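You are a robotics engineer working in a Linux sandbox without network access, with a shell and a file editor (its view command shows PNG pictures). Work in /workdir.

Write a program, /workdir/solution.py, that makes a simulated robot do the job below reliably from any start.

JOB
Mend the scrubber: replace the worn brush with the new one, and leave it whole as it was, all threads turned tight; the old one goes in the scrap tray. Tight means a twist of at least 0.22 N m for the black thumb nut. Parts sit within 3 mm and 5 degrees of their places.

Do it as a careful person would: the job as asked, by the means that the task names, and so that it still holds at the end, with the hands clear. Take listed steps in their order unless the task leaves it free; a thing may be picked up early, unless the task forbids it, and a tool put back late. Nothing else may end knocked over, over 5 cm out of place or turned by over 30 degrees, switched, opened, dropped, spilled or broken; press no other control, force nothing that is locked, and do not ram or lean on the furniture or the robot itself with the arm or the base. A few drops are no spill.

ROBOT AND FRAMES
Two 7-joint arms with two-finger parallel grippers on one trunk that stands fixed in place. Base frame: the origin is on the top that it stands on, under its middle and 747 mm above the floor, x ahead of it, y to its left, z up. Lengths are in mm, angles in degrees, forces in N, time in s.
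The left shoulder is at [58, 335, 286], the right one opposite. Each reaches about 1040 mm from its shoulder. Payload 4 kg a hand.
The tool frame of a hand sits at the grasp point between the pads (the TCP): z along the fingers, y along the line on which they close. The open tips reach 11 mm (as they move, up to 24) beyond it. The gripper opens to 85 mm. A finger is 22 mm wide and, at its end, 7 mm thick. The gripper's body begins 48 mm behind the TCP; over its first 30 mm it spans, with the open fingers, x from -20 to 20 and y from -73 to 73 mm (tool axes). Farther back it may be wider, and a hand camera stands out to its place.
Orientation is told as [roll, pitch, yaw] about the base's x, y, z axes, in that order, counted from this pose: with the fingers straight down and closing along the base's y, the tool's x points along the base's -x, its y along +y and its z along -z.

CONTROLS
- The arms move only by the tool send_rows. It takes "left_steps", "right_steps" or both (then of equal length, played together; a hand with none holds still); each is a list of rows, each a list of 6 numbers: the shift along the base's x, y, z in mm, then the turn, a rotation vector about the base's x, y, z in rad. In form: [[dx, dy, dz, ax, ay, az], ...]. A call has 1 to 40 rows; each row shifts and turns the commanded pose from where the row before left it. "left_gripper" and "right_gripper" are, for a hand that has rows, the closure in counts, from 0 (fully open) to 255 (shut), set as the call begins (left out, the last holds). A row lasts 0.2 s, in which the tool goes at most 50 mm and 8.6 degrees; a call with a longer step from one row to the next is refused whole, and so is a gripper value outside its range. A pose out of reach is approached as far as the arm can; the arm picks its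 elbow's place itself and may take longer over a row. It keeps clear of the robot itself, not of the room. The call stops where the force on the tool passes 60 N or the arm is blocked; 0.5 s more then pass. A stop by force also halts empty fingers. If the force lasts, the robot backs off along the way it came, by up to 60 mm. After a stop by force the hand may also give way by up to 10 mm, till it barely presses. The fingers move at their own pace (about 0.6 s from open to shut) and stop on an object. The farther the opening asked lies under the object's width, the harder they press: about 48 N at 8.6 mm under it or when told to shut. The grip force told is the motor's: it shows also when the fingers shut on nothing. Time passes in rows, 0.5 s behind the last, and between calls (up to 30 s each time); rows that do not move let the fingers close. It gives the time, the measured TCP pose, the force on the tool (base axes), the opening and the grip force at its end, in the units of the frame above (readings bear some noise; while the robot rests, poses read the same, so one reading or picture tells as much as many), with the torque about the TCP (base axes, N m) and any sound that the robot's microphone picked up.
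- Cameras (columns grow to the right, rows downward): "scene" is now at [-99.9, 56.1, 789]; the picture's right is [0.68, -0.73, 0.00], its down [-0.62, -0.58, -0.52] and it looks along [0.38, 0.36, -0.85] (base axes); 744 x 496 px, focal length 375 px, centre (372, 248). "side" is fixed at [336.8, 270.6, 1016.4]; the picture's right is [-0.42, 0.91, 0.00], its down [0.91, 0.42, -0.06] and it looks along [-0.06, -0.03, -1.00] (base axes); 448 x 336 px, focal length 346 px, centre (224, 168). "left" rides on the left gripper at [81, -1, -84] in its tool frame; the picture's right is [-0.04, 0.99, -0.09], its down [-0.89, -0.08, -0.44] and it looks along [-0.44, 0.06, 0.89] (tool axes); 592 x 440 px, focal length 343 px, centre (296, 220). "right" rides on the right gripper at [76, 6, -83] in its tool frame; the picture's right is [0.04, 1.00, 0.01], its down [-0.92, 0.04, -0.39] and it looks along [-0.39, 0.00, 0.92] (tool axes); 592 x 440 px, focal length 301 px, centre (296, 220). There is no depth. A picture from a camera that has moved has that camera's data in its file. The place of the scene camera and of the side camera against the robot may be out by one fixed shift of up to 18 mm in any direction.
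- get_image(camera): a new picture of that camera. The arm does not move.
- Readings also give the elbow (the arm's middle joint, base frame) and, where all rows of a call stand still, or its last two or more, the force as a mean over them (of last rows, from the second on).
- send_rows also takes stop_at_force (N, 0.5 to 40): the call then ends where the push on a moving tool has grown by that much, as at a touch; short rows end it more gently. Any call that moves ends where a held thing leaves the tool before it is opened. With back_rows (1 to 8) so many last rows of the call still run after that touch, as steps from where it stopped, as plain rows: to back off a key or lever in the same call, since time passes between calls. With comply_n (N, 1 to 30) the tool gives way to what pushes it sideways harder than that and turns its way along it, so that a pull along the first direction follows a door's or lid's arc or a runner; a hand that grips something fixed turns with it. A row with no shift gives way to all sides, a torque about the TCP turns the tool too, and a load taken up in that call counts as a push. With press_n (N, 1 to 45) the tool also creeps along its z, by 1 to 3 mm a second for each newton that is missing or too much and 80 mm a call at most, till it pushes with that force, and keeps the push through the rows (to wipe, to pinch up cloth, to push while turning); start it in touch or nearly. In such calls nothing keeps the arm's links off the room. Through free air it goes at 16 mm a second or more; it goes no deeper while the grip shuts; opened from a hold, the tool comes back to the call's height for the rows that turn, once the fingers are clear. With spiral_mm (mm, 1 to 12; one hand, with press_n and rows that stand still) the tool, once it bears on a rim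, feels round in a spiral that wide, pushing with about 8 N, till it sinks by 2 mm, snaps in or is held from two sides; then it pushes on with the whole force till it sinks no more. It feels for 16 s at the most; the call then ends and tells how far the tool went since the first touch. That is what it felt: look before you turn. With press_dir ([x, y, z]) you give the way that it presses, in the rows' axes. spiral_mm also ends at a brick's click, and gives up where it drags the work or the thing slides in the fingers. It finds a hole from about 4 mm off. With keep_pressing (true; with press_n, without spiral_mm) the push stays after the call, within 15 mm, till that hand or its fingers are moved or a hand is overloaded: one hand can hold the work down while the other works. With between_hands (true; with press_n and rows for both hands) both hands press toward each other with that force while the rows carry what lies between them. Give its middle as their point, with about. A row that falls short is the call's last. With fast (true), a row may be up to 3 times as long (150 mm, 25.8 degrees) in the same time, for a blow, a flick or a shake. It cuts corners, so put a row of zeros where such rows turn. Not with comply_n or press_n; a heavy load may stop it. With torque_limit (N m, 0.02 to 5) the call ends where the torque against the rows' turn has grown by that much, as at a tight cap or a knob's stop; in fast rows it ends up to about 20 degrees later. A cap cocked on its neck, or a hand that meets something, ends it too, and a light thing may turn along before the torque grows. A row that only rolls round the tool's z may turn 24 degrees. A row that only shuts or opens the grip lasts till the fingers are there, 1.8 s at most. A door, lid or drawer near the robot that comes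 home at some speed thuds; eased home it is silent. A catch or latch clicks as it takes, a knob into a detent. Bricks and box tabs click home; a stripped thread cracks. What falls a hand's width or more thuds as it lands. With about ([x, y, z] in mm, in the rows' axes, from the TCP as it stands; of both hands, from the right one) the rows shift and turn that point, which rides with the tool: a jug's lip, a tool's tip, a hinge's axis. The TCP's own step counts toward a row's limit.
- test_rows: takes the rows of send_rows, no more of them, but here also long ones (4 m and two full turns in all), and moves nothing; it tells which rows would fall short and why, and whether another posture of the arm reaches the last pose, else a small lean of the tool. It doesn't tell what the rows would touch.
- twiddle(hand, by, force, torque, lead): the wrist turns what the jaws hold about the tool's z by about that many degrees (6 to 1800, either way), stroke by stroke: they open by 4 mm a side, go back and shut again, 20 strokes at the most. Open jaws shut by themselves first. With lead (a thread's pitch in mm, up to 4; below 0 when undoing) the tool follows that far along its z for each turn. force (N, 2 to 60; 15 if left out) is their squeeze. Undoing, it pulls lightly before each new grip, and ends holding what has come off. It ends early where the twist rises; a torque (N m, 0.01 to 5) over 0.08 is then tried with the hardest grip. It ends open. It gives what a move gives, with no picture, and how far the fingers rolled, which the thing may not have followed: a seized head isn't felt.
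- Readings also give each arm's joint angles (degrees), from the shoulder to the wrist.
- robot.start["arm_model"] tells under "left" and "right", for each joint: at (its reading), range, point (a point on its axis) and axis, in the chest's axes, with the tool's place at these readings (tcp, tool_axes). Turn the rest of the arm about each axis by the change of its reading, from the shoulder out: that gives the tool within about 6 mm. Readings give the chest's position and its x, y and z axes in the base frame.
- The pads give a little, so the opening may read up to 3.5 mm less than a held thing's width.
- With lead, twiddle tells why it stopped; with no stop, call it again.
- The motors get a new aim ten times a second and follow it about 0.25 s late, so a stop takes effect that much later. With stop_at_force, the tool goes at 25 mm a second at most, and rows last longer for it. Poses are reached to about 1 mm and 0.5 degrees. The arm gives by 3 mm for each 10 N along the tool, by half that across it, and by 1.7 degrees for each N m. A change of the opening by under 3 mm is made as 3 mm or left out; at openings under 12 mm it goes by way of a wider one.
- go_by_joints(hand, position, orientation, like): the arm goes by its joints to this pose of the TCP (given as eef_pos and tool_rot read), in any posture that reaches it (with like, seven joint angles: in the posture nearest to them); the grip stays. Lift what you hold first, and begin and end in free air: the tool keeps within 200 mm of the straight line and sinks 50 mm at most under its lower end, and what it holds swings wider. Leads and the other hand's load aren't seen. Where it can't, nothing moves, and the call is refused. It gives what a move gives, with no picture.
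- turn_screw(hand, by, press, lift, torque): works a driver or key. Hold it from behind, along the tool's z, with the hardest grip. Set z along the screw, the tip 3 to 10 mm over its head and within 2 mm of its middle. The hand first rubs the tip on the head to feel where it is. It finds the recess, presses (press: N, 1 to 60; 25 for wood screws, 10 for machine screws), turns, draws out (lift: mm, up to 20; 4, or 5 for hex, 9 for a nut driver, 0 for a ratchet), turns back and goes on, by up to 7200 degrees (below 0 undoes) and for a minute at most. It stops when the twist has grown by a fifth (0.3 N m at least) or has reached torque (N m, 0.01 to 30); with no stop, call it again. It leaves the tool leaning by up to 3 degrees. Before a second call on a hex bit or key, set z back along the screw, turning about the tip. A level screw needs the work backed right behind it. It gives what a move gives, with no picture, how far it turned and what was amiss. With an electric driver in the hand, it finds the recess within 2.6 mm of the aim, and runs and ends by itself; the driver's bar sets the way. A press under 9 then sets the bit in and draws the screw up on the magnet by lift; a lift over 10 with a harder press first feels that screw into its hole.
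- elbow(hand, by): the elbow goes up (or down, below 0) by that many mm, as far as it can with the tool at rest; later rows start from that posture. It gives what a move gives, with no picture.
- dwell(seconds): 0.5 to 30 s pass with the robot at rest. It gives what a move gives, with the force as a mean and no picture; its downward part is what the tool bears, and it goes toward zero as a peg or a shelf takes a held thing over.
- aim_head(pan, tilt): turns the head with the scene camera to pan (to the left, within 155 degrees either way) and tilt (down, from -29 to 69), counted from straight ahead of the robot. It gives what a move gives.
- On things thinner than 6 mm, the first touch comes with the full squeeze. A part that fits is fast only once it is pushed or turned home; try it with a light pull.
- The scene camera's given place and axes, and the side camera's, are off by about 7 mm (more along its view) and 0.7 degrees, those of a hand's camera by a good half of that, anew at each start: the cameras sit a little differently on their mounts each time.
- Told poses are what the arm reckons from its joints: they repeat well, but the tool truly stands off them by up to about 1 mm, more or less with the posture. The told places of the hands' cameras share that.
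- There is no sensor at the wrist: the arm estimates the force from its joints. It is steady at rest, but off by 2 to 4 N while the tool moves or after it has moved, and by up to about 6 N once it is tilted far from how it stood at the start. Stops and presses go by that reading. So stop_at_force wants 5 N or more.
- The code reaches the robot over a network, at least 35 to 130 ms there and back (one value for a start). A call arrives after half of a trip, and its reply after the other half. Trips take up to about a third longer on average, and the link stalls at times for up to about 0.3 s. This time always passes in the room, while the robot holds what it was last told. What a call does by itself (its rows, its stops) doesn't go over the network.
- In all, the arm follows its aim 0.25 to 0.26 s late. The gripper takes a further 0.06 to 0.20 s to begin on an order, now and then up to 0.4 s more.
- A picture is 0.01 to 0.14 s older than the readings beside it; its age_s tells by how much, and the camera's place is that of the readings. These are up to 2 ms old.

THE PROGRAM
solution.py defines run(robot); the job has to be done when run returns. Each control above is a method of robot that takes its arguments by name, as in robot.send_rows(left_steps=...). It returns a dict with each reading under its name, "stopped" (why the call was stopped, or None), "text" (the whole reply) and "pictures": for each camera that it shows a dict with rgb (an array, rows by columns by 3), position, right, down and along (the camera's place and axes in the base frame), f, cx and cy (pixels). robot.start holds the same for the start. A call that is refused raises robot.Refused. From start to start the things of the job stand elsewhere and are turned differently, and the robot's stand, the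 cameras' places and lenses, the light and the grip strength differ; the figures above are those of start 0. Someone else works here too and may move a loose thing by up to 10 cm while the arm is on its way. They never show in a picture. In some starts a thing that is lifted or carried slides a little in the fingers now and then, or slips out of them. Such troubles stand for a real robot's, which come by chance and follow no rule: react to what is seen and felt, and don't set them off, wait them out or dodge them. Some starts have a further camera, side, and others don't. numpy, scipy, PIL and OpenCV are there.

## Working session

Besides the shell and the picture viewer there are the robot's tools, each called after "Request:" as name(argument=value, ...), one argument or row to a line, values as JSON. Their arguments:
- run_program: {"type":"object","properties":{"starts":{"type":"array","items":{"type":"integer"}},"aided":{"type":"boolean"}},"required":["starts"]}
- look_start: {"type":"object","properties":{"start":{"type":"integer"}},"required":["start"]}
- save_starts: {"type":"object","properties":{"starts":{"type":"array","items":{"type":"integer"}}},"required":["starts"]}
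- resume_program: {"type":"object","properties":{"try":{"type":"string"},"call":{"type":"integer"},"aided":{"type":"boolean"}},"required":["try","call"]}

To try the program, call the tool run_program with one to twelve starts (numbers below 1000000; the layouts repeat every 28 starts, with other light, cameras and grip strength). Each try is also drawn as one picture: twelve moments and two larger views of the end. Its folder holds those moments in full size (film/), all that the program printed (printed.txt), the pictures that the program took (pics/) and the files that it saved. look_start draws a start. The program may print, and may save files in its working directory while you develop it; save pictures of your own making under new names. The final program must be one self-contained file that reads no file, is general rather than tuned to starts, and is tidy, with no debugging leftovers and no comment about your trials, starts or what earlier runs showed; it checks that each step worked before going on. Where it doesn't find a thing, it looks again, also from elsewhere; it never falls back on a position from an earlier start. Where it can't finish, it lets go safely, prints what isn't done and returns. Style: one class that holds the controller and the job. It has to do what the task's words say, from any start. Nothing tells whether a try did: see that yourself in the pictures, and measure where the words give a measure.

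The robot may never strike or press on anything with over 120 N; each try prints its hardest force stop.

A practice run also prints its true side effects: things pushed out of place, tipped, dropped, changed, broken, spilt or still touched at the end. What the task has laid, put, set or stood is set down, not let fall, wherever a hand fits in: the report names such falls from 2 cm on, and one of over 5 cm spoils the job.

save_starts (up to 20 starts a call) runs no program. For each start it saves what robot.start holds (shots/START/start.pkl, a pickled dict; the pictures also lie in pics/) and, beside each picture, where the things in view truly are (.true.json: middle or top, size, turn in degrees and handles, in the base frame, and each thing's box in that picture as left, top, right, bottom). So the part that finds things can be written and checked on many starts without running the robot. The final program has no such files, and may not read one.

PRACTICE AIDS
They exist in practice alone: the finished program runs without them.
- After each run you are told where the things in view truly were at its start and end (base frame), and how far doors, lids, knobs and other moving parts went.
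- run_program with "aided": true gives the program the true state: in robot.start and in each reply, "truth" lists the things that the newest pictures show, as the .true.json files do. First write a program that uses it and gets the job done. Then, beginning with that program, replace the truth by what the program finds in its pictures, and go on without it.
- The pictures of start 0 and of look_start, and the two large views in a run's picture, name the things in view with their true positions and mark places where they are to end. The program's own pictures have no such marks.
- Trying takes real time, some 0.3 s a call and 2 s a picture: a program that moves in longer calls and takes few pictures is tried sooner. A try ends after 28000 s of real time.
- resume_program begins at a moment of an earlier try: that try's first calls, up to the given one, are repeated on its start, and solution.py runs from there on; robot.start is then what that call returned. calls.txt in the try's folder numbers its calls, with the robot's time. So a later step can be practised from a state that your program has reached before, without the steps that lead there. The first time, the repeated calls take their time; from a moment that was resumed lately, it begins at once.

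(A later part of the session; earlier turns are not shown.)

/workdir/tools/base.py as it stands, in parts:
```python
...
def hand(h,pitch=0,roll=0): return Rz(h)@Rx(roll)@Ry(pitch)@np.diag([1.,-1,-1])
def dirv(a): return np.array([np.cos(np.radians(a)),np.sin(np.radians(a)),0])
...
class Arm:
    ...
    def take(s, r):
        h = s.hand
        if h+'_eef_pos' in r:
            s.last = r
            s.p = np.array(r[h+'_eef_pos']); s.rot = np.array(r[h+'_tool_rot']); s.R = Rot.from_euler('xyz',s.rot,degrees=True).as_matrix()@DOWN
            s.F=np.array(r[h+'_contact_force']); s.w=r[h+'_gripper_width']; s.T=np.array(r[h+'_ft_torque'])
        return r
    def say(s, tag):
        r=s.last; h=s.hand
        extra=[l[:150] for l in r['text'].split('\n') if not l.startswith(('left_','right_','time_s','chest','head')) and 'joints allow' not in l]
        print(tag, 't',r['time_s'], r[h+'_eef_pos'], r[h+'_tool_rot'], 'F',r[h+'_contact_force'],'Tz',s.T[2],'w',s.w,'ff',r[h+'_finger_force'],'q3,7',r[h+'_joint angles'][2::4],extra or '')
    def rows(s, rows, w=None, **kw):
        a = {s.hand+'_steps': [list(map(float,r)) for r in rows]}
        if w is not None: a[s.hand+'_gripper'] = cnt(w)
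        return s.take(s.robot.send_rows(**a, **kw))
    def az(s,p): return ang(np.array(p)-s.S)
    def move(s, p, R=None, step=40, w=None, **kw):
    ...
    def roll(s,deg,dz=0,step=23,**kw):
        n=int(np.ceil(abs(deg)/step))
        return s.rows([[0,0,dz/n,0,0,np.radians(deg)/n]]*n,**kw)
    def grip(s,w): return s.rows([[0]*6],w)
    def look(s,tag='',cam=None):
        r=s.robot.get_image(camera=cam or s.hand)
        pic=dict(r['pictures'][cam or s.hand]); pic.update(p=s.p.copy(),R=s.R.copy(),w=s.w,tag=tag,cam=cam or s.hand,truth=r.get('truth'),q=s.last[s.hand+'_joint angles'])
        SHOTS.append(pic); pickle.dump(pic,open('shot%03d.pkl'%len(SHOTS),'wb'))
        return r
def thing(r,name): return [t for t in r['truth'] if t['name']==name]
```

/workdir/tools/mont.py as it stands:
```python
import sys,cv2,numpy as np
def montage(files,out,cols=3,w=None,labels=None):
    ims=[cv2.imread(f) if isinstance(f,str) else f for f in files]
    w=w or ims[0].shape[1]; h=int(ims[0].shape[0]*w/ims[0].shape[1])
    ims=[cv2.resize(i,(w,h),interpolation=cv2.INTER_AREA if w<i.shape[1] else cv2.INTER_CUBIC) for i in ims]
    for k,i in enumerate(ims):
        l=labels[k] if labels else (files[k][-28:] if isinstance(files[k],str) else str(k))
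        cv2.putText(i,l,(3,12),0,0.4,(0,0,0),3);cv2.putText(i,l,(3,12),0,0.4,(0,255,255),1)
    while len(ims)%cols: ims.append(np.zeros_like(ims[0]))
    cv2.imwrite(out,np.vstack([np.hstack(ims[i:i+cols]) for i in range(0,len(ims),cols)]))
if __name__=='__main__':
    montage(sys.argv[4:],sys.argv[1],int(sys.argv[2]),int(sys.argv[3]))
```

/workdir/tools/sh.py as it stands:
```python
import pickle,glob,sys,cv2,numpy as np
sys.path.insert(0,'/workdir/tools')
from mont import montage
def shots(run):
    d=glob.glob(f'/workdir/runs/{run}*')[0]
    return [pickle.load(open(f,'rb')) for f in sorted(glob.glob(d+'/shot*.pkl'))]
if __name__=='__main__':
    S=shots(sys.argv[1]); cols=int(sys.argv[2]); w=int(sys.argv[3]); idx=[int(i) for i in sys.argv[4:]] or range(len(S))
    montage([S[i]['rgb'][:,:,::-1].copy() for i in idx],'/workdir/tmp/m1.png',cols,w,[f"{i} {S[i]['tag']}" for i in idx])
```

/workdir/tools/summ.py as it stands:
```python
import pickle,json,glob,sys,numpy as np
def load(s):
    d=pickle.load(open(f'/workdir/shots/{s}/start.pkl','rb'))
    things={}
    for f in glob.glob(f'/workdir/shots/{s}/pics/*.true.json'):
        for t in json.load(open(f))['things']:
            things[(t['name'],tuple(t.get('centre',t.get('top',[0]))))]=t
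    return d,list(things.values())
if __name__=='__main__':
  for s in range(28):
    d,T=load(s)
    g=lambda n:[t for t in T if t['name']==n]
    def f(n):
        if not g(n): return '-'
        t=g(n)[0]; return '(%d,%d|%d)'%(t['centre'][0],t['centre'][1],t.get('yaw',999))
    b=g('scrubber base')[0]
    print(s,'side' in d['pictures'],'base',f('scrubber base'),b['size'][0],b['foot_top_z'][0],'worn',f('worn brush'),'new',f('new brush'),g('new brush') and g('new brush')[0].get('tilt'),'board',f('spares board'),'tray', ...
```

View /workdir/tmp/m1.png

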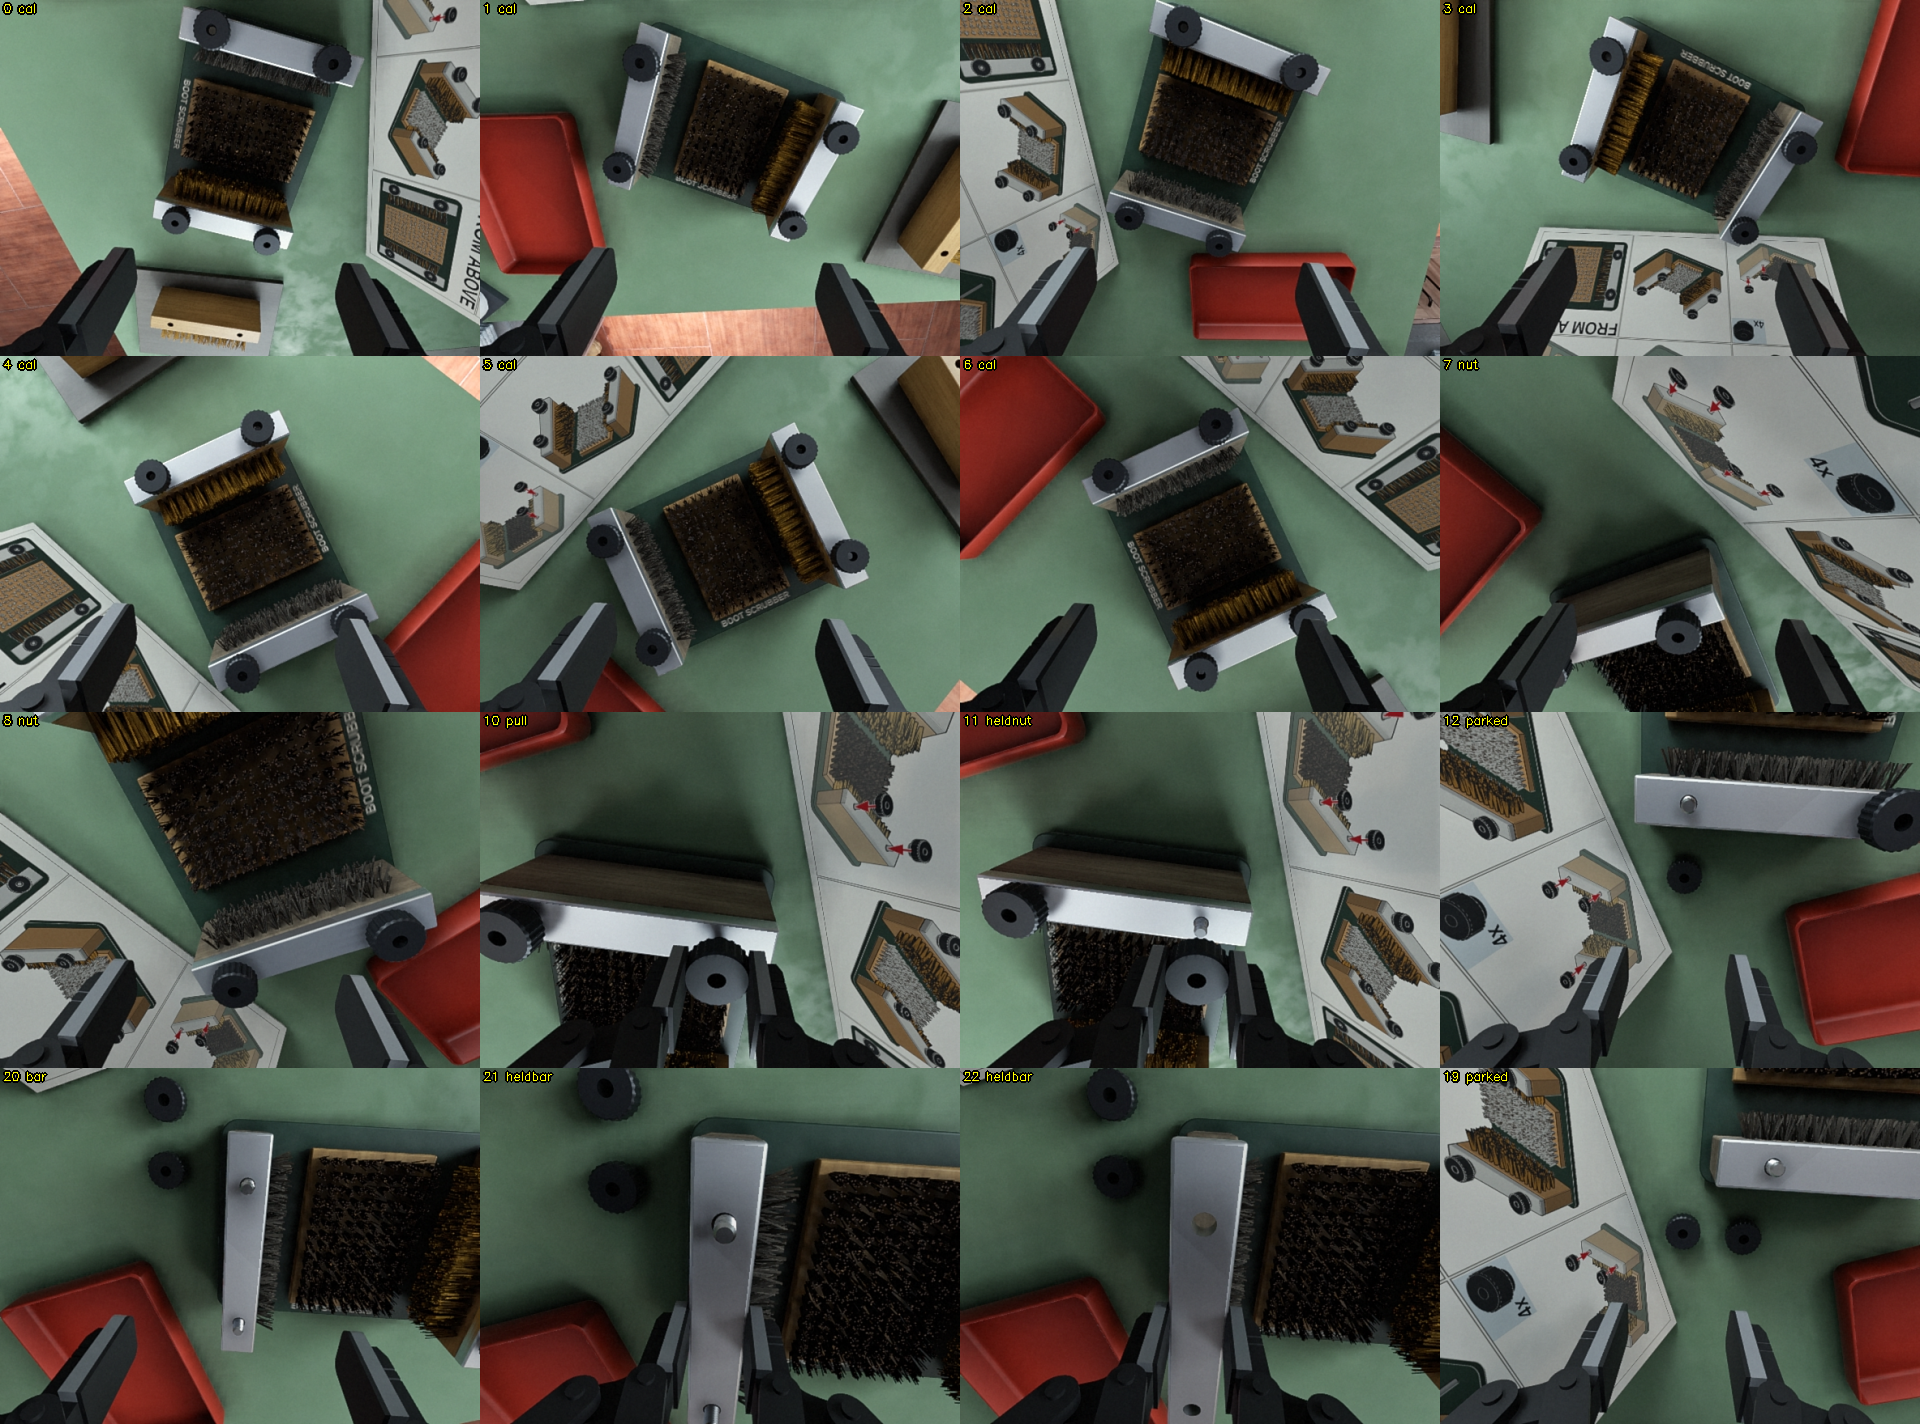

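View /workdir/runs/005_start1/film.png

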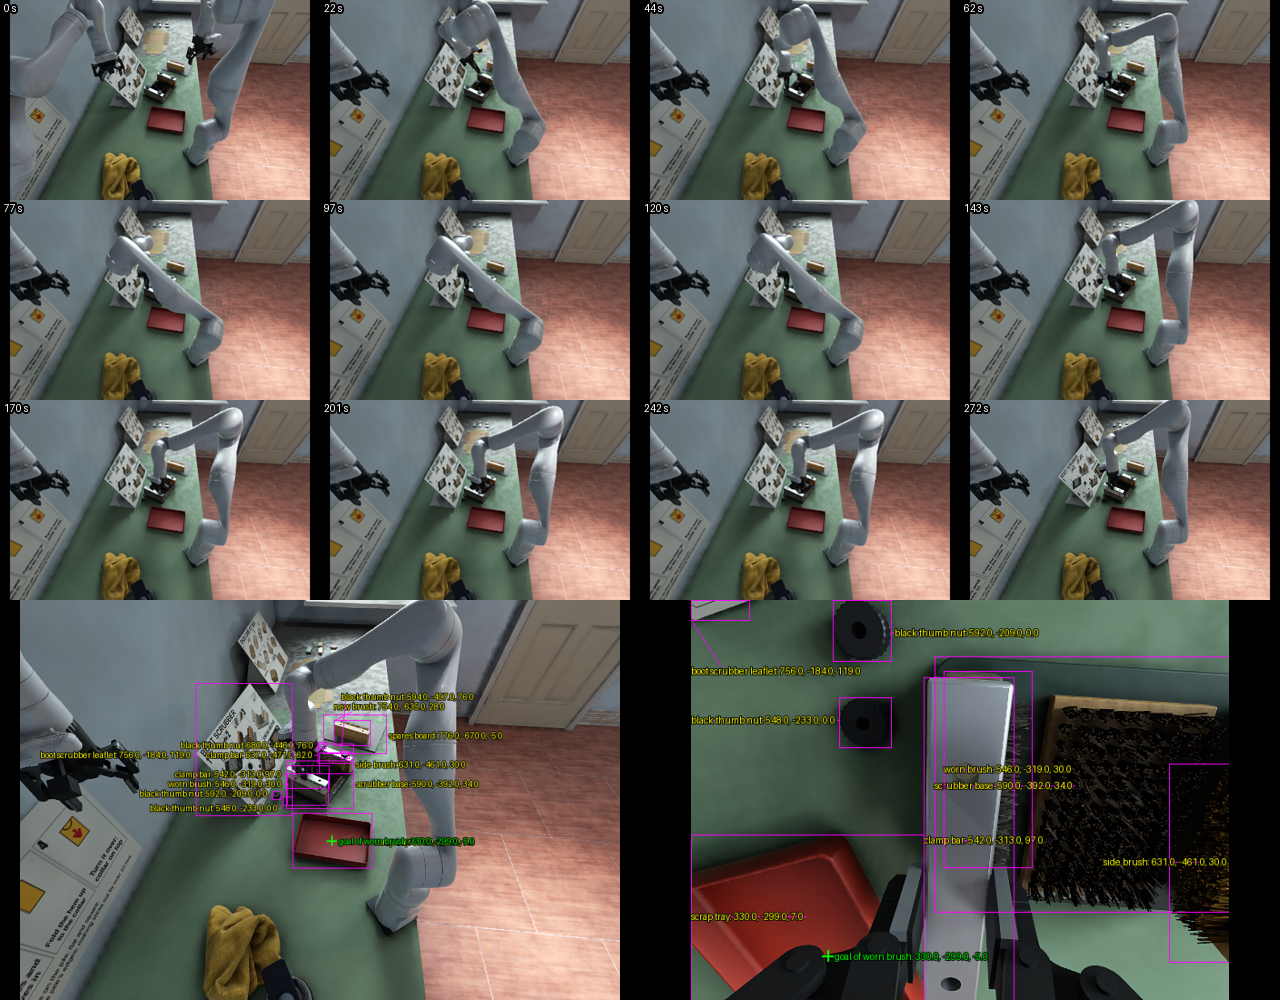

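```bash
cd /workdir; tail -3 runs/005*/calls.txt; cat tools/base.py > solution.py; cat >> solution.py <<'E'
def run(robot):
    sys.stdout=open('log.txt','w',buffering=1)
    a=Arm(robot,'right'); z0=-9
    yaw=-59; u=dirv(yaw); v=dirv(yaw+90); Z=np.array([0,0,1.])
    m=np.array([542.6,-312.5,0]); R=hand(yaw+90)
    q=m-65*u-60*v
    a.move(q+118*Z,R); a.move(q+35*Z,R); a.move(q+10*Z,R,step=2,stop_at_force=6); a.say('bar down'); a.grip(40); a.move(q+130*Z,R); a.look('parkedbar')
    a.move(m+130*Z,R,w=70); a.look('worn')
    a.move(m+55*Z,R,step=4,stop_at_force=8); a.say('deep'); a.grip(0); a.say('deep grip'); a.look('deep'); a.grip(70)
    a.move(m+72*Z,R); a.grip(0); a.say('grip'); a.look('wornheld')
    a.move(m+165*Z,R,step=5,stop_at_force=15); a.say('lifted'); a.look('wornheld')
    for d in (u*0,u*1,u*2,u*3,v*2,v*3):
        a.move(m+d+158*Z,R); a.move(m+d+130*Z,R,step=2,stop_at_force=8); a.say('try %s'%d.round(1)); a.move(a.p+25*Z)
    a.move([330,-299,120],hand(-38+90)); a.move([330,-299,80]); a.move([330,-299,50],step=2,stop_at_force=6); a.say('tray'); a.grip(60); a.move([330,-299,160],w=85); a.look('tray')
    for p,Rr in ((m+165*Z,R),(m+130*Z,R),(m+130*Z,hand(yaw)),(m+130*Z-40*u,hand(yaw)),(m+130*Z,hand(yaw+180))):
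        a.move(p,Rr); a.look('studs')
    a.move(m+130*Z,hand(a.az(m))); a.say('x')
    a.take(robot.elbow(hand='right',by=200)); a.say('elbow')
    for k in range(4):
        a.roll(60*(1 if k==0 else 2)*(-1)**k); a.say('roll')
    a.roll(60); a.say('mid')
    for k in range(3): a.rows([[0]*6]); a.say('zero')
    for k in range(4): a.rows([[0.3,0,0,0,0,0]]); a.say('0.3')
    for k in range(3): a.rows([[0,0,-1,0,0,0]]*5+[[0]*6]*4); a.say('down5')
    for k in range(2): a.take(robot.dwell(seconds=1)); a.say('dwell')
    print(robot.test_rows(right_steps=[[500,0,0,0,0,0]]))
E
```

```text
135 268.9 s get_image
136 271.9 s send_rows
137 271.9 s get_image
```

Request:
resume_program(
  try="005_start1",
  call=136,
  aided=true,
)

```text
start 1: the program ran to its end; ended at 368 s after 71 calls; force stops 0; side effects: none; picture: runs/006_start1/film.png
truly, at the start (base frame, mm): scrubber base middle [590.0, -392.0, 34.0], turned -59.0 degrees; new brush middle [754.0, -635.0, 28.0], turned -54.0 degrees; clamp bar middle [543.0, -312.0, 62.0], turned -59.0 degrees; side brush middle [631.0, -460.0, 30.0], turned 121.0 degrees; clamp bar middle [638.0, -471.0, 62.0], turned 121.0 degrees; black thumb nut middle [500.0, -338.0, 76.0], turned -59.0 degrees; black thumb nut middle [586.0, -287.0, 77.0], turned -127.0 degrees; black thumb nut middle [595.0, -497.0, 76.0], turned -59.0 degrees; black thumb nut middle [681.0, -446.0, 76.0], turned -59.0 degrees; worn brush middle [547.0, -318.0, 30.0], turned -59.0 degrees; scrub scrap top [330.0, -299.0, -5.0], turned -38.0 degrees; boot scrubber leaflet middle [735.0, -201.0, 119.0], turned -36.0 degrees; scrap tray middle [330.0, -299.0, 7.0], turned -38.0 degrees
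truly, at the end (base frame, mm): scrubber base middle [585.0, -385.0, 34.0], turned -59.0 degrees; new brush middle [754.0, -635.0, 28.0], turned -54.0 degrees; clamp bar middle [466.0, -302.0, -4.0], turned -44.0 degrees; side brush middle [626.0, -453.0, 30.0], turned 121.0 degrees; clamp bar middle [633.0, -464.0, 62.0], turned 121.0 degrees; black thumb nut middle [592.0, -209.0, 0.0], turned 127.0 degrees; black thumb nut middle [548.0, -233.0, 0.0], turned 168.0 degrees; black thumb nut middle [590.0, -490.0, 76.0], turned -59.0 degrees; black thumb nut middle [676.0, -438.0, 76.0], turned -59.0 degrees; worn brush middle [328.0, -300.0, 23.0], turned -38.0 degrees; scrub scrap top [331.0, -298.0, -5.0], turned -38.0 degrees; scrap tray middle [331.0, -298.0, 7.0], turned -38.0 degrees; boot scrubber leaflet middle [756.0, -184.0, 119.0], turned -41.0 degrees; spares board middle [776.0, -670.0, -5.0], turned -50.0 degrees
```

```bash
cd /workdir; cat $(ls -d runs/* | tail -1)/log.txt | sed 's/: the force on the tool changed.*//' | cut -c1-900; python3 tools/sh.py 006 3 640 0 1 2 4 5 6 7 9 10
```

```text
bar down t 275.3 [458.5, -286.1, 46.5] [-0.3, -0.3, -148.7] F [-0.4, 2.0, 2.2] Tz 0.1 w 25.1 ff 54.5 q3,7 [-40.2, -15.0] ["stopped in row 2 (right hand)
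deep t 283.4 [542.9, -312.5, 55.4] [0.1, 0.2, -148.7] F [-0.3, 1.5, 0.5] Tz 0.13 w 69.9 ff 0.1 q3,7 [-41.6, -5.0] 
deep grip t 285.1 [545.4, -317.5, 57.0] [0.5, 0.3, -149.0] F [1.9, -5.5, 2.9] Tz -0.23 w 38.3 ff 54.3 q3,7 [-41.5, -4.9] 
grip t 289.7 [544.1, -314.6, 73.4] [0.6, 0.1, -149.0] F [4.3, -7.3, 5.7] Tz -0.25 w 38.3 ff 55.0 q3,7 [-42.4, -4.1] 
lifted t 294.1 [538.4, -305.9, 161.7] [-0.7, -0.1, -148.7] F [0.0, 1.4, -1.5] Tz -0.08 w 38.3 ff 55.5 q3,7 [-48.6, 1.2] 
try [ 0. -0.  0.] t 297.3 [542.9, -312.3, 149.7] [0.0, 0.1, -149.2] F [1.0, 1.1, -1.9] Tz 0.02 w 38.3 ff 55.2 q3,7 [-47.2, 0.6] ["stopped in row 9 (right hand)
try [ 0.5 -0.9  0. ] t 301.2 [543.1, -313.3, 149.8] [-0.1, -0.1, -148.8] F [-0.4, 2.1, -1.5] Tz 0.09 w 38.3 ff 54.8 q3,7 [-46.6, 1.6] ["stopped in row 8 (right hand)
try [ 1.  -1.7  0. ] t 305.0 [544.0, -314.2, 149.6] [-0.1, 0.0, -149.2] F [-0.4, 0.9, -1.8] Tz 0.11 w 38.3 ff 55.3 q3,7 [-45.8, 1.7] ["stopped in row 8 (right hand)
try [ 1.5 -2.6  0. ] t 308.7 [544.9, -314.5, 149.7] [-0.1, 0.0, -148.8] F [0.3, 1.9, -2.0] Tz 0.06 w 38.3 ff 54.9 q3,7 [-45.3, 2.6] ["stopped in row 7 (right hand)
try [1.7 1.  0. ] t 312.4 [544.9, -311.3, 149.5] [-0.1, 0.1, -149.3] F [0.4, 0.4, -2.3] Tz -0.04 w 38.3 ff 54.6 q3,7 [-44.5, 2.3] ["stopped in row 8 (right hand)
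try [2.6 1.5 0. ] t 316.2 [545.8, -310.3, 149.5] [0.0, 0.0, -148.8] F [0.8, 0.3, -1.3] Tz -0.02 w 38.3 ff 54.4 q3,7 [-43.9, 2.9] ["stopped in row 8 (right hand)
tray t 323.8 [329.4, -299.8, 67.2] [0.0, 0.1, -128.2] F [-0.7, 0.9, -1.2] Tz -0.03 w 38.3 ff 54.9 q3,7 [-41.4, -1.9] ["stopped in row 10 (right hand)
x t 341.9 [542.5, -311.7, 129.8] [-0.3, -0.2, -178.3] F [-0.3, 0.9, 0.4] Tz 0.07 w 84.8 ff 0.1 q3,7 [-35.1, -22.1] 
elbow t 343.3 [542.4, -311.8, 129.9] [-0.3, -0.2, -178.1] F [0.0, 2.0, -0.1] Tz 0.1 w 84.8 ff 0.0 q3,7 [-19.1, -11.6] ['right hand out of reach, approached as far as the arm can: row 1']
roll t 344.7 [542.6, -311.9, 130.0] [-0.3, -0.1, -118.1] F [-0.8, 0.5, -0.1] Tz -0.01 w 84.8 ff 0.0 q3,7 [-61.2, 21.3] 
roll t 347.0 [542.9, -311.4, 130.0] [-0.6, 0.0, 121.9] F [-1.0, 1.9, -0.1] Tz 0.04 w 84.8 ff 0.0 q3,7 [25.1, -44.2] 
roll t 349.0 [542.1, -312.2, 129.8] [-0.4, -0.1, -117.8] F [-1.4, 2.2, 0.1] Tz 0.02 w 84.8 ff 0.0 q3,7 [-61.4, 21.5] 
roll t 351.1 [542.6, -311.0, 130.0] [-0.5, 0.1, 121.5] F [-0.4, 1.6, 0.7] Tz -0.1 w 84.8 ff 0.1 q3,7 [25.4, -44.6] 
mid t 352.4 [542.2, -312.0, 129.6] [-0.1, -0.2, -178.0] F [-1.3, 0.8, -0.5] Tz -0.02 w 84.8 ff 0.1 q3,7 [-19.2, -11.8] 
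zero t 353.2 [542.4, -311.9, 130.5] [-0.2, -0.3, -178.4] F [-0.7, 1.2, -0.9] Tz -0.06 w 84.8 ff 0.0 q3,7 [-19.1, -11.9] 
zero t 354.0 [542.4, -311.9, 130.5] [-0.2, -0.3, -178.4] F [-0.7, 1.2, -0.9] Tz -0.06 w 84.8 ff 0.2 q3,7 [-19.1, -11.9] 
zero t 354.9 [542.4, -311.9, 130.4] [-0.2, -0.3, -178.4] F [-0.7, 1.2, -0.9] Tz -0.05 w 84.8 ff 0.0 q3,7 [-19.1, -11.9] 
0.3 t 355.7 [542.4, -311.8, 130.5] [-0.2, -0.3, -178.4] F [-0.7, 1.3, -0.9] Tz -0.07 w 84.8 ff 0.0 q3,7 [-19.1, -11.9] 
0.3 t 356.5 [543.3, -312.4, 130.1] [-0.3, -0.3, -178.4] F [-0.6, 0.7, 0.2] Tz -0.17 w 84.8 ff 0.0 q3,7 [-19.0, -11.8] 
0.3 t 357.3 [543.2, -312.3, 130.1] [-0.2, -0.3, -178.4] F [-0.7, 0.7, 0.2] Tz -0.18 w 84.8 ff 0.1 q3,7 [-19.0, -11.8] 
0.3 t 358.1 [543.7, -311.4, 130.2] [-0.2, -0.3, -178.4] F [-0.3, 0.5, 0.6] Tz -0.09 w 84.8 ff 0.0 q3,7 [-19.0, -11.9] 
down5 t 360.4 [543.4, -311.5, 125.4] [-0.2, -0.3, -178.4] F [-1.0, -0.3, 1.0] Tz 0.12 w 84.8 ff 0.0 q3,7 [-18.9, -12.1] 
down5 t 362.8 [543.7, -312.5, 120.4] [-0.2, -0.3, -178.4] F [-0.7, 1.1, 0.7] Tz 0.03 w 84.8 ff 0.1 q3,7 [-18.7, -12.1] 
down5 t 365.2 [543.3, -311.9, 115.2] [-0.2, -0.3, -178.4] F [0.1, 0.3, 0.0] Tz 0.03 w 84.8 ff 0.2 q3,7 [-18.5, -12.3] 
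dwell t 366.8 [543.3, -311.9, 115.2] [-0.2, -0.3, -178.4] F [0.1, 0.4, -0.1] Tz 0.04 w 84.8 ff 0.0 q3,7 [-18.5, -12.3] 
dwell t 368.4 [543.3, -311.8, 115.2] [-0.2, -0.3, -178.4] F [0.0, 0.4, -0.1] Tz 0.02 w 84.8 ff 0.1 q3,7 [-18.5, -12.3] 
{'stopped': None, 'text': 'right hand would fall short: row 1 (row 1: joint 4 at its end (1 is at the shoulder); short by 261.0 mm and 0.0 degrees; no clear posture reaches the last pose from here)', 'right hand would fall short': 'row 1 (row 1: joint 4 at its end (1 is at the shoulder); short by 261.0 mm and 0.0 degrees; no clear posture reaches the last pose from here)', 'truth': [{'name': 'scrubber base', 'centre': [585.0, -385.0, 34.0], 'size': [231.0, 173.0, 87.0], 'yaw': -59.0, 'tilt': 0, 'foot_top_z': [-9.0, 78.0]}, {'name': 'new brush', 'centre': [754.0, -635.0, 28.0], 'size': [50.0, 158.0, 56.0], 'yaw': -54.0, 'tilt': 0, 'foot_top_z': [0.0, 56.0]}, {'name': 'clamp bar', 'centre': [466.0, -302.0, -4.0], 'size': [25.0, 158.0, 10.0], 'yaw': -44.0, 'tilt': 0, 'foot_top_z': [-9.0, 1.0]}, {'name': 'side brush', 'centre': [626.0, -453.0, 30.0], 'size': [50.0, 158.0, 56.0], 'yaw': 121.0
```

View /workdir/tmp/m1.png

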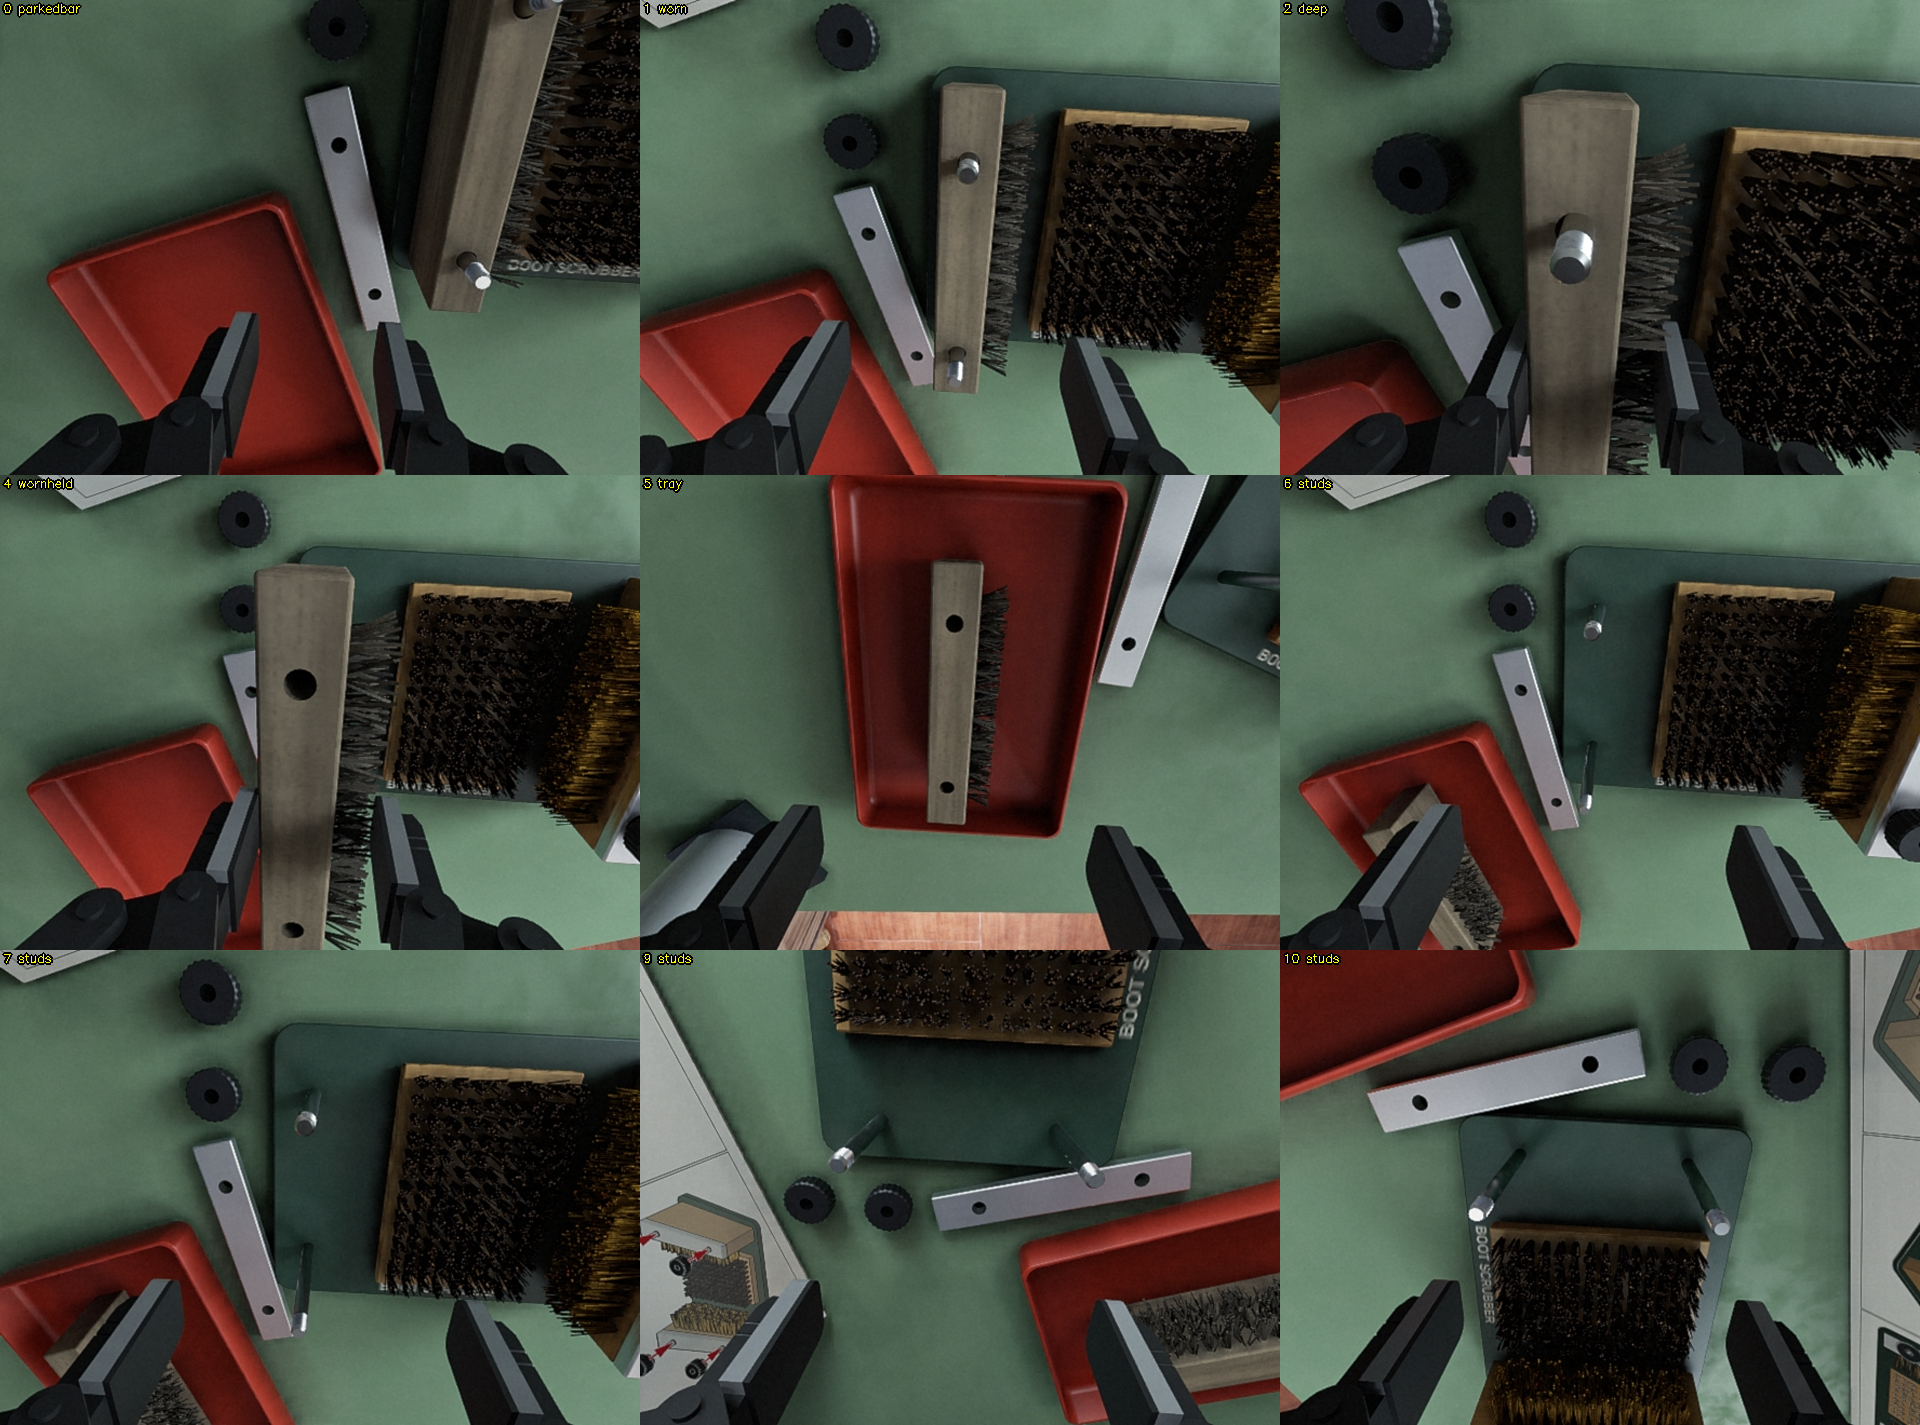

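```bash
cd /workdir
cat > tools/top.py <<'E'
import sys; sys.path.insert(0,'tools')
from summ import *; from mont import montage; import cv2
def proj(p,X):
    d=X-p['position']; z=d@p['along']
    return np.stack([p['cx']+p['f']*(d@p['right'])/z,p['cy']+p['f']*(d@p['down'])/z],-1),z
out=[];ids=[int(a) for a in sys.argv[2:]]
for s in ids:
    d,T=load(s); p=d['pictures'][sys.argv[1]]
    b=[t for t in T if t['name']=='scrubber base'][0]; y0=1000 if b['centre'][1]>0 else 400
    xs=1100-np.arange(0,1300,3.); ys=y0-np.arange(0,1400,3.)
    X=np.stack(np.broadcast_arrays(xs[:,None],ys[None],-5.),-1)
    uv,z=proj(p,X); uv[z<0]=-1
    im=cv2.remap(p['rgb'][:,:,::-1],uv.astype('f'),None,cv2.INTER_LINEAR)
    P=lambda q:(int((y0-q[1])/3),int((1100-q[0])/3))
    for q in ([60,330],[60,-330]): cv2.circle(im,P(q),15,(255,0,0),1)
    for k in ('left_eef_pos','right_eef_pos'): cv2.circle(im,P(d[k]),4,(0,255,255),1)
    for k in ('left_elbow','right_elbow'): cv2.circle(im,P(d[k]),4,(255,0,255),1)
    out.append(im)
montage(out,'tmp/m1.png',4,None,[str(i) for i in ids])
E
python3 tools/top.py scene 0 7 11 24 26 4 8 9 3 14 20 25
```

```text
(no output)
```

View /workdir/tmp/m1.png

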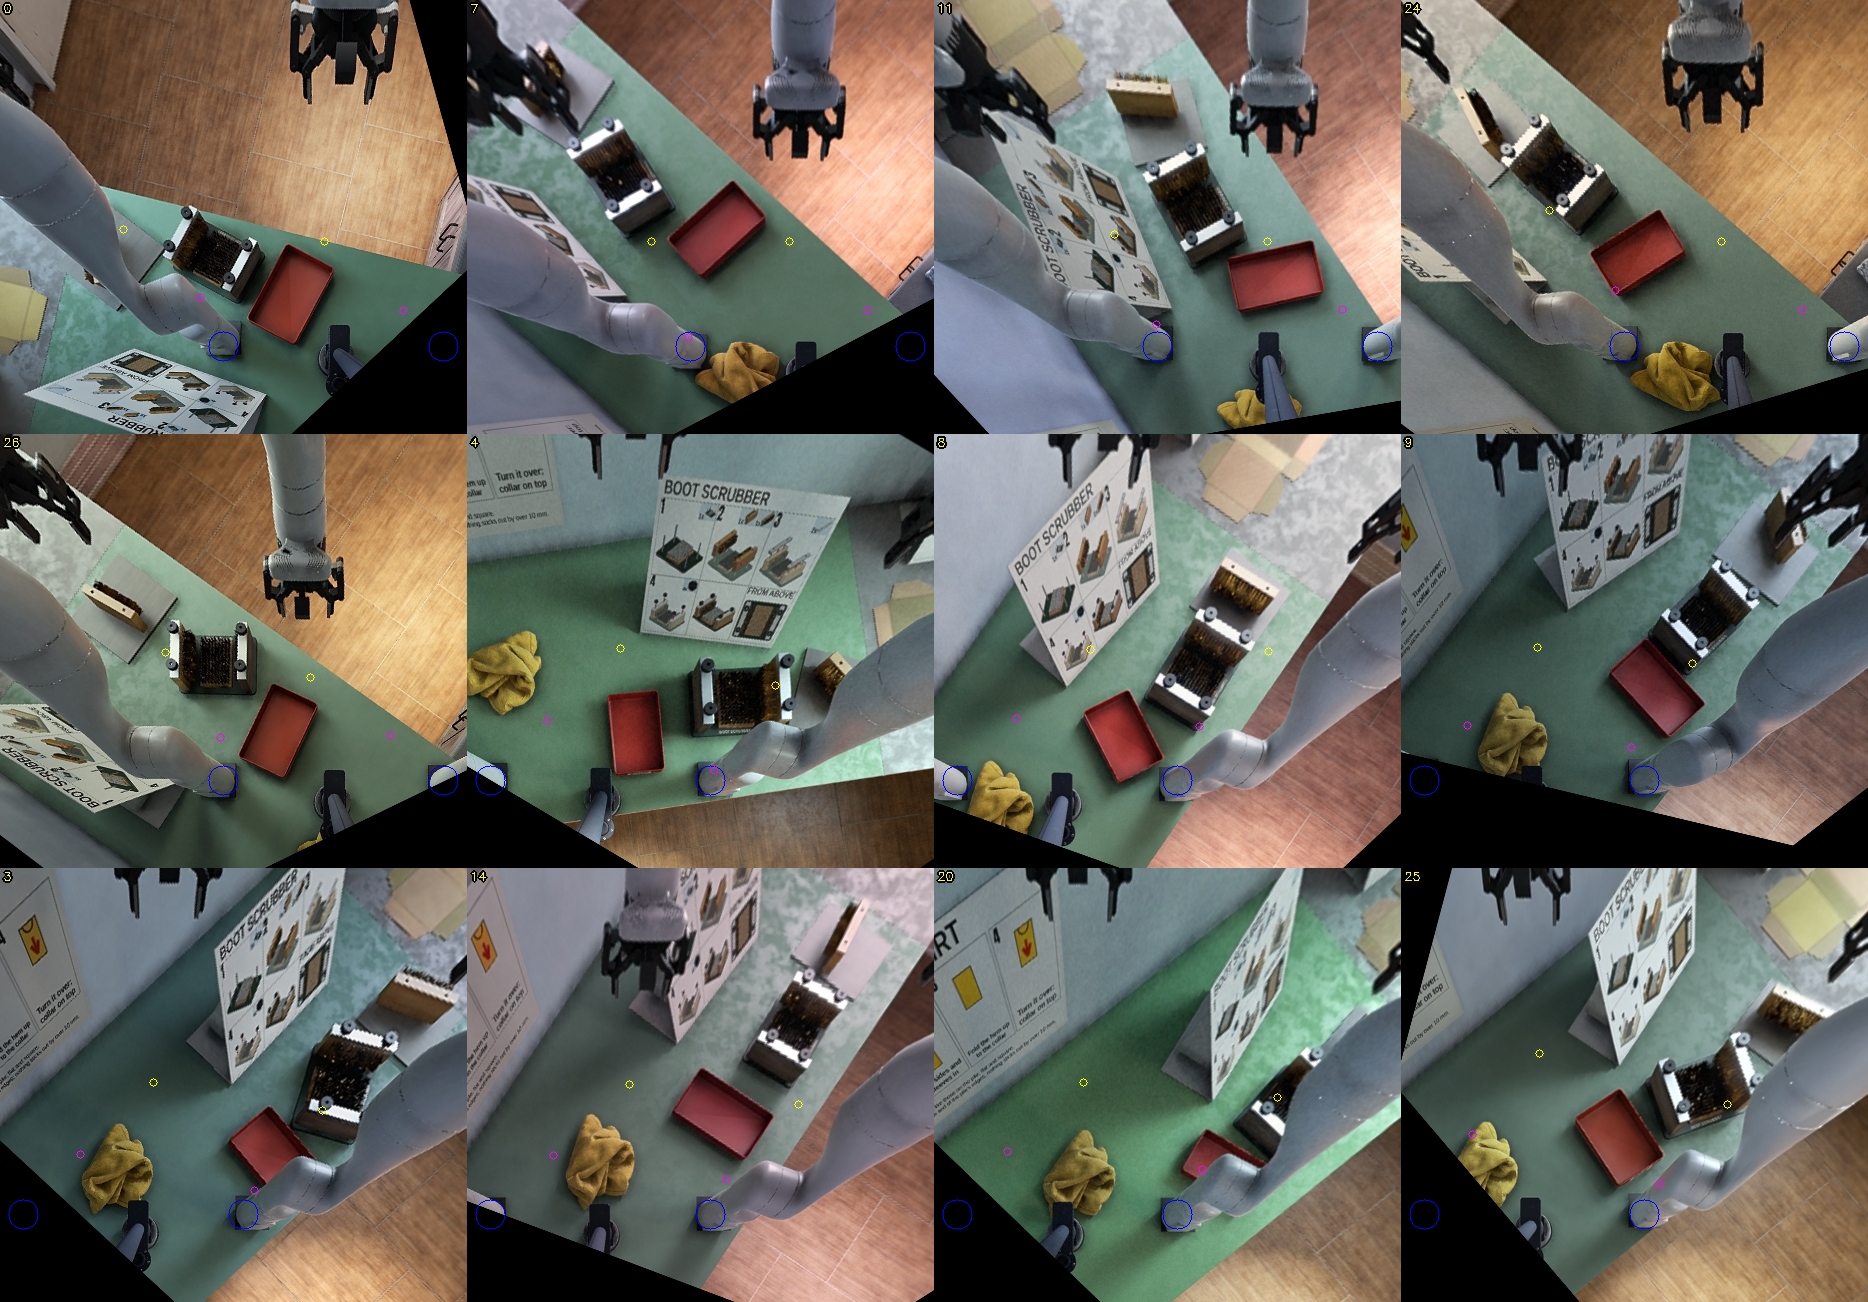

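```bash
cd /workdir; grep -n " 127.7 s" runs/005*/calls.txt; cat tools/base.py > solution.py; cat >> solution.py <<'E'
def run(robot):
    sys.stdout=open('log.txt','w',buffering=1)
    a=Arm(robot,'right'); Z=np.array([0,0,1.])
    n=np.array([586.3,-287.1,0]); az=a.az(n); R=hand(az+90)
    def truth(tag):
        r=robot.test_rows(right_steps=[[0,0,1,0,0,0]]); r=a.look(tag)
        nz=min(thing(r,'black thumb nut'),key=lambda t:np.linalg.norm(t['centre']-n)); b=thing(r,'scrubber base')[0]; print('    ',nz['centre'],nz['yaw'],nz['tilt'],b['centre'],b['yaw'])
    a.move(n+112*Z,R)
    for d in (3,2,1,0):
        a.move(n+[d,0,110],R); a.move(n+[d,0,98],R,step=1,stop_at_force=6); a.say('off %d'%d)
        a.rows([[0]*6]*4,press_n=8); a.say('  press')
        a.move(a.p+6*Z,R,step=2,stop_at_force=8); a.say('  up')
    a.move(n+[2.5,0,107],R); a.rows([[0]*6]*3,press_n=8,spiral_mm=4); a.say('spiral'); print(a.last['text'].split('\n')[-2:]); truth('sp')
    a.roll(-180,step=12,press_n=6,torque_limit=0.35); a.say('turn'); truth('t')
    a.rows([[0,0,1,0,0,0]]*5,stop_at_force=12); a.say('pull'); a.rows([[0]*6]*4,press_n=2)
    for k in range(14):
        a.grip(37); a.roll(180,step=12); a.grip(0); t0=a.T[2]; h0=a.rot[2]
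        a.roll(-180,-0.75,step=12,torque_limit=0.3); a.say('turn %.2f'%t0)
        if a.last['stopped']: break
    print(a.last['stopped']); truth('t')
    a.grip(37); a.move(a.p,hand(az+60)); a.grip(0); a.say('regrip'); truth('t')
    for k in range(12):
        a.roll(-4); print(a.rot[2],a.T[2],a.F)
        if k%3==2: truth('t')
    a.say('end')
E
```

```text
60:60 127.7 s send_rows
```

Request:
resume_program(
  try="005_start1",
  call=60,
  aided=true,
)

```text
start 1: the program ran to its end; ended at 289 s after 93 calls; force stops 0; side effects: scrub nut1 is still touched; picture: runs/007_start1/film.png
truly, at the start (base frame, mm): scrubber base middle [590.0, -392.0, 34.0], turned -59.0 degrees; new brush middle [754.0, -635.0, 28.0], turned -54.0 degrees; clamp bar middle [543.0, -312.0, 62.0], turned -59.0 degrees; side brush middle [631.0, -460.0, 30.0], turned 121.0 degrees; clamp bar middle [638.0, -471.0, 62.0], turned 121.0 degrees; black thumb nut middle [500.0, -338.0, 76.0], turned -59.0 degrees; black thumb nut middle [586.0, -287.0, 77.0], turned -127.0 degrees; black thumb nut middle [595.0, -497.0, 76.0], turned -59.0 degrees; black thumb nut middle [681.0, -446.0, 76.0], turned -59.0 degrees; worn brush middle [547.0, -318.0, 30.0], turned -59.0 degrees; scrub scrap top [330.0, -299.0, -5.0], turned -38.0 degrees; boot scrubber leaflet middle [735.0, -201.0, 119.0], turned -36.0 degrees; scrap tray middle [330.0, -299.0, 7.0], turned -38.0 degrees
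truly, at the end (base frame, mm): scrubber base middle [590.0, -392.0, 34.0], turned -59.0 degrees; new brush middle [754.0, -635.0, 28.0], turned -54.0 degrees; clamp bar middle [543.0, -312.0, 62.0], turned -59.0 degrees; side brush middle [631.0, -460.0, 30.0], turned 121.0 degrees; clamp bar middle [637.0, -471.0, 62.0], turned 121.0 degrees; black thumb nut middle [500.0, -338.0, 76.0], turned -59.0 degrees; black thumb nut middle [585.0, -287.0, 76.0], turned 164.0 degrees; black thumb nut middle [595.0, -497.0, 76.0], turned -59.0 degrees; black thumb nut middle [680.0, -445.0, 76.0], turned -59.0 degrees; worn brush middle [546.0, -318.0, 30.0], turned -59.0 degrees; scrub scrap top [330.0, -299.0, -5.0], turned -38.0 degrees; boot scrubber leaflet middle [735.0, -201.0, 119.0], turned -36.0 degrees; scrap tray middle [330.0, -299.0, 7.0], turned -38.0 degrees; spares board middle [776.0, -670.0, -5.0], turned -50.0 degrees
```

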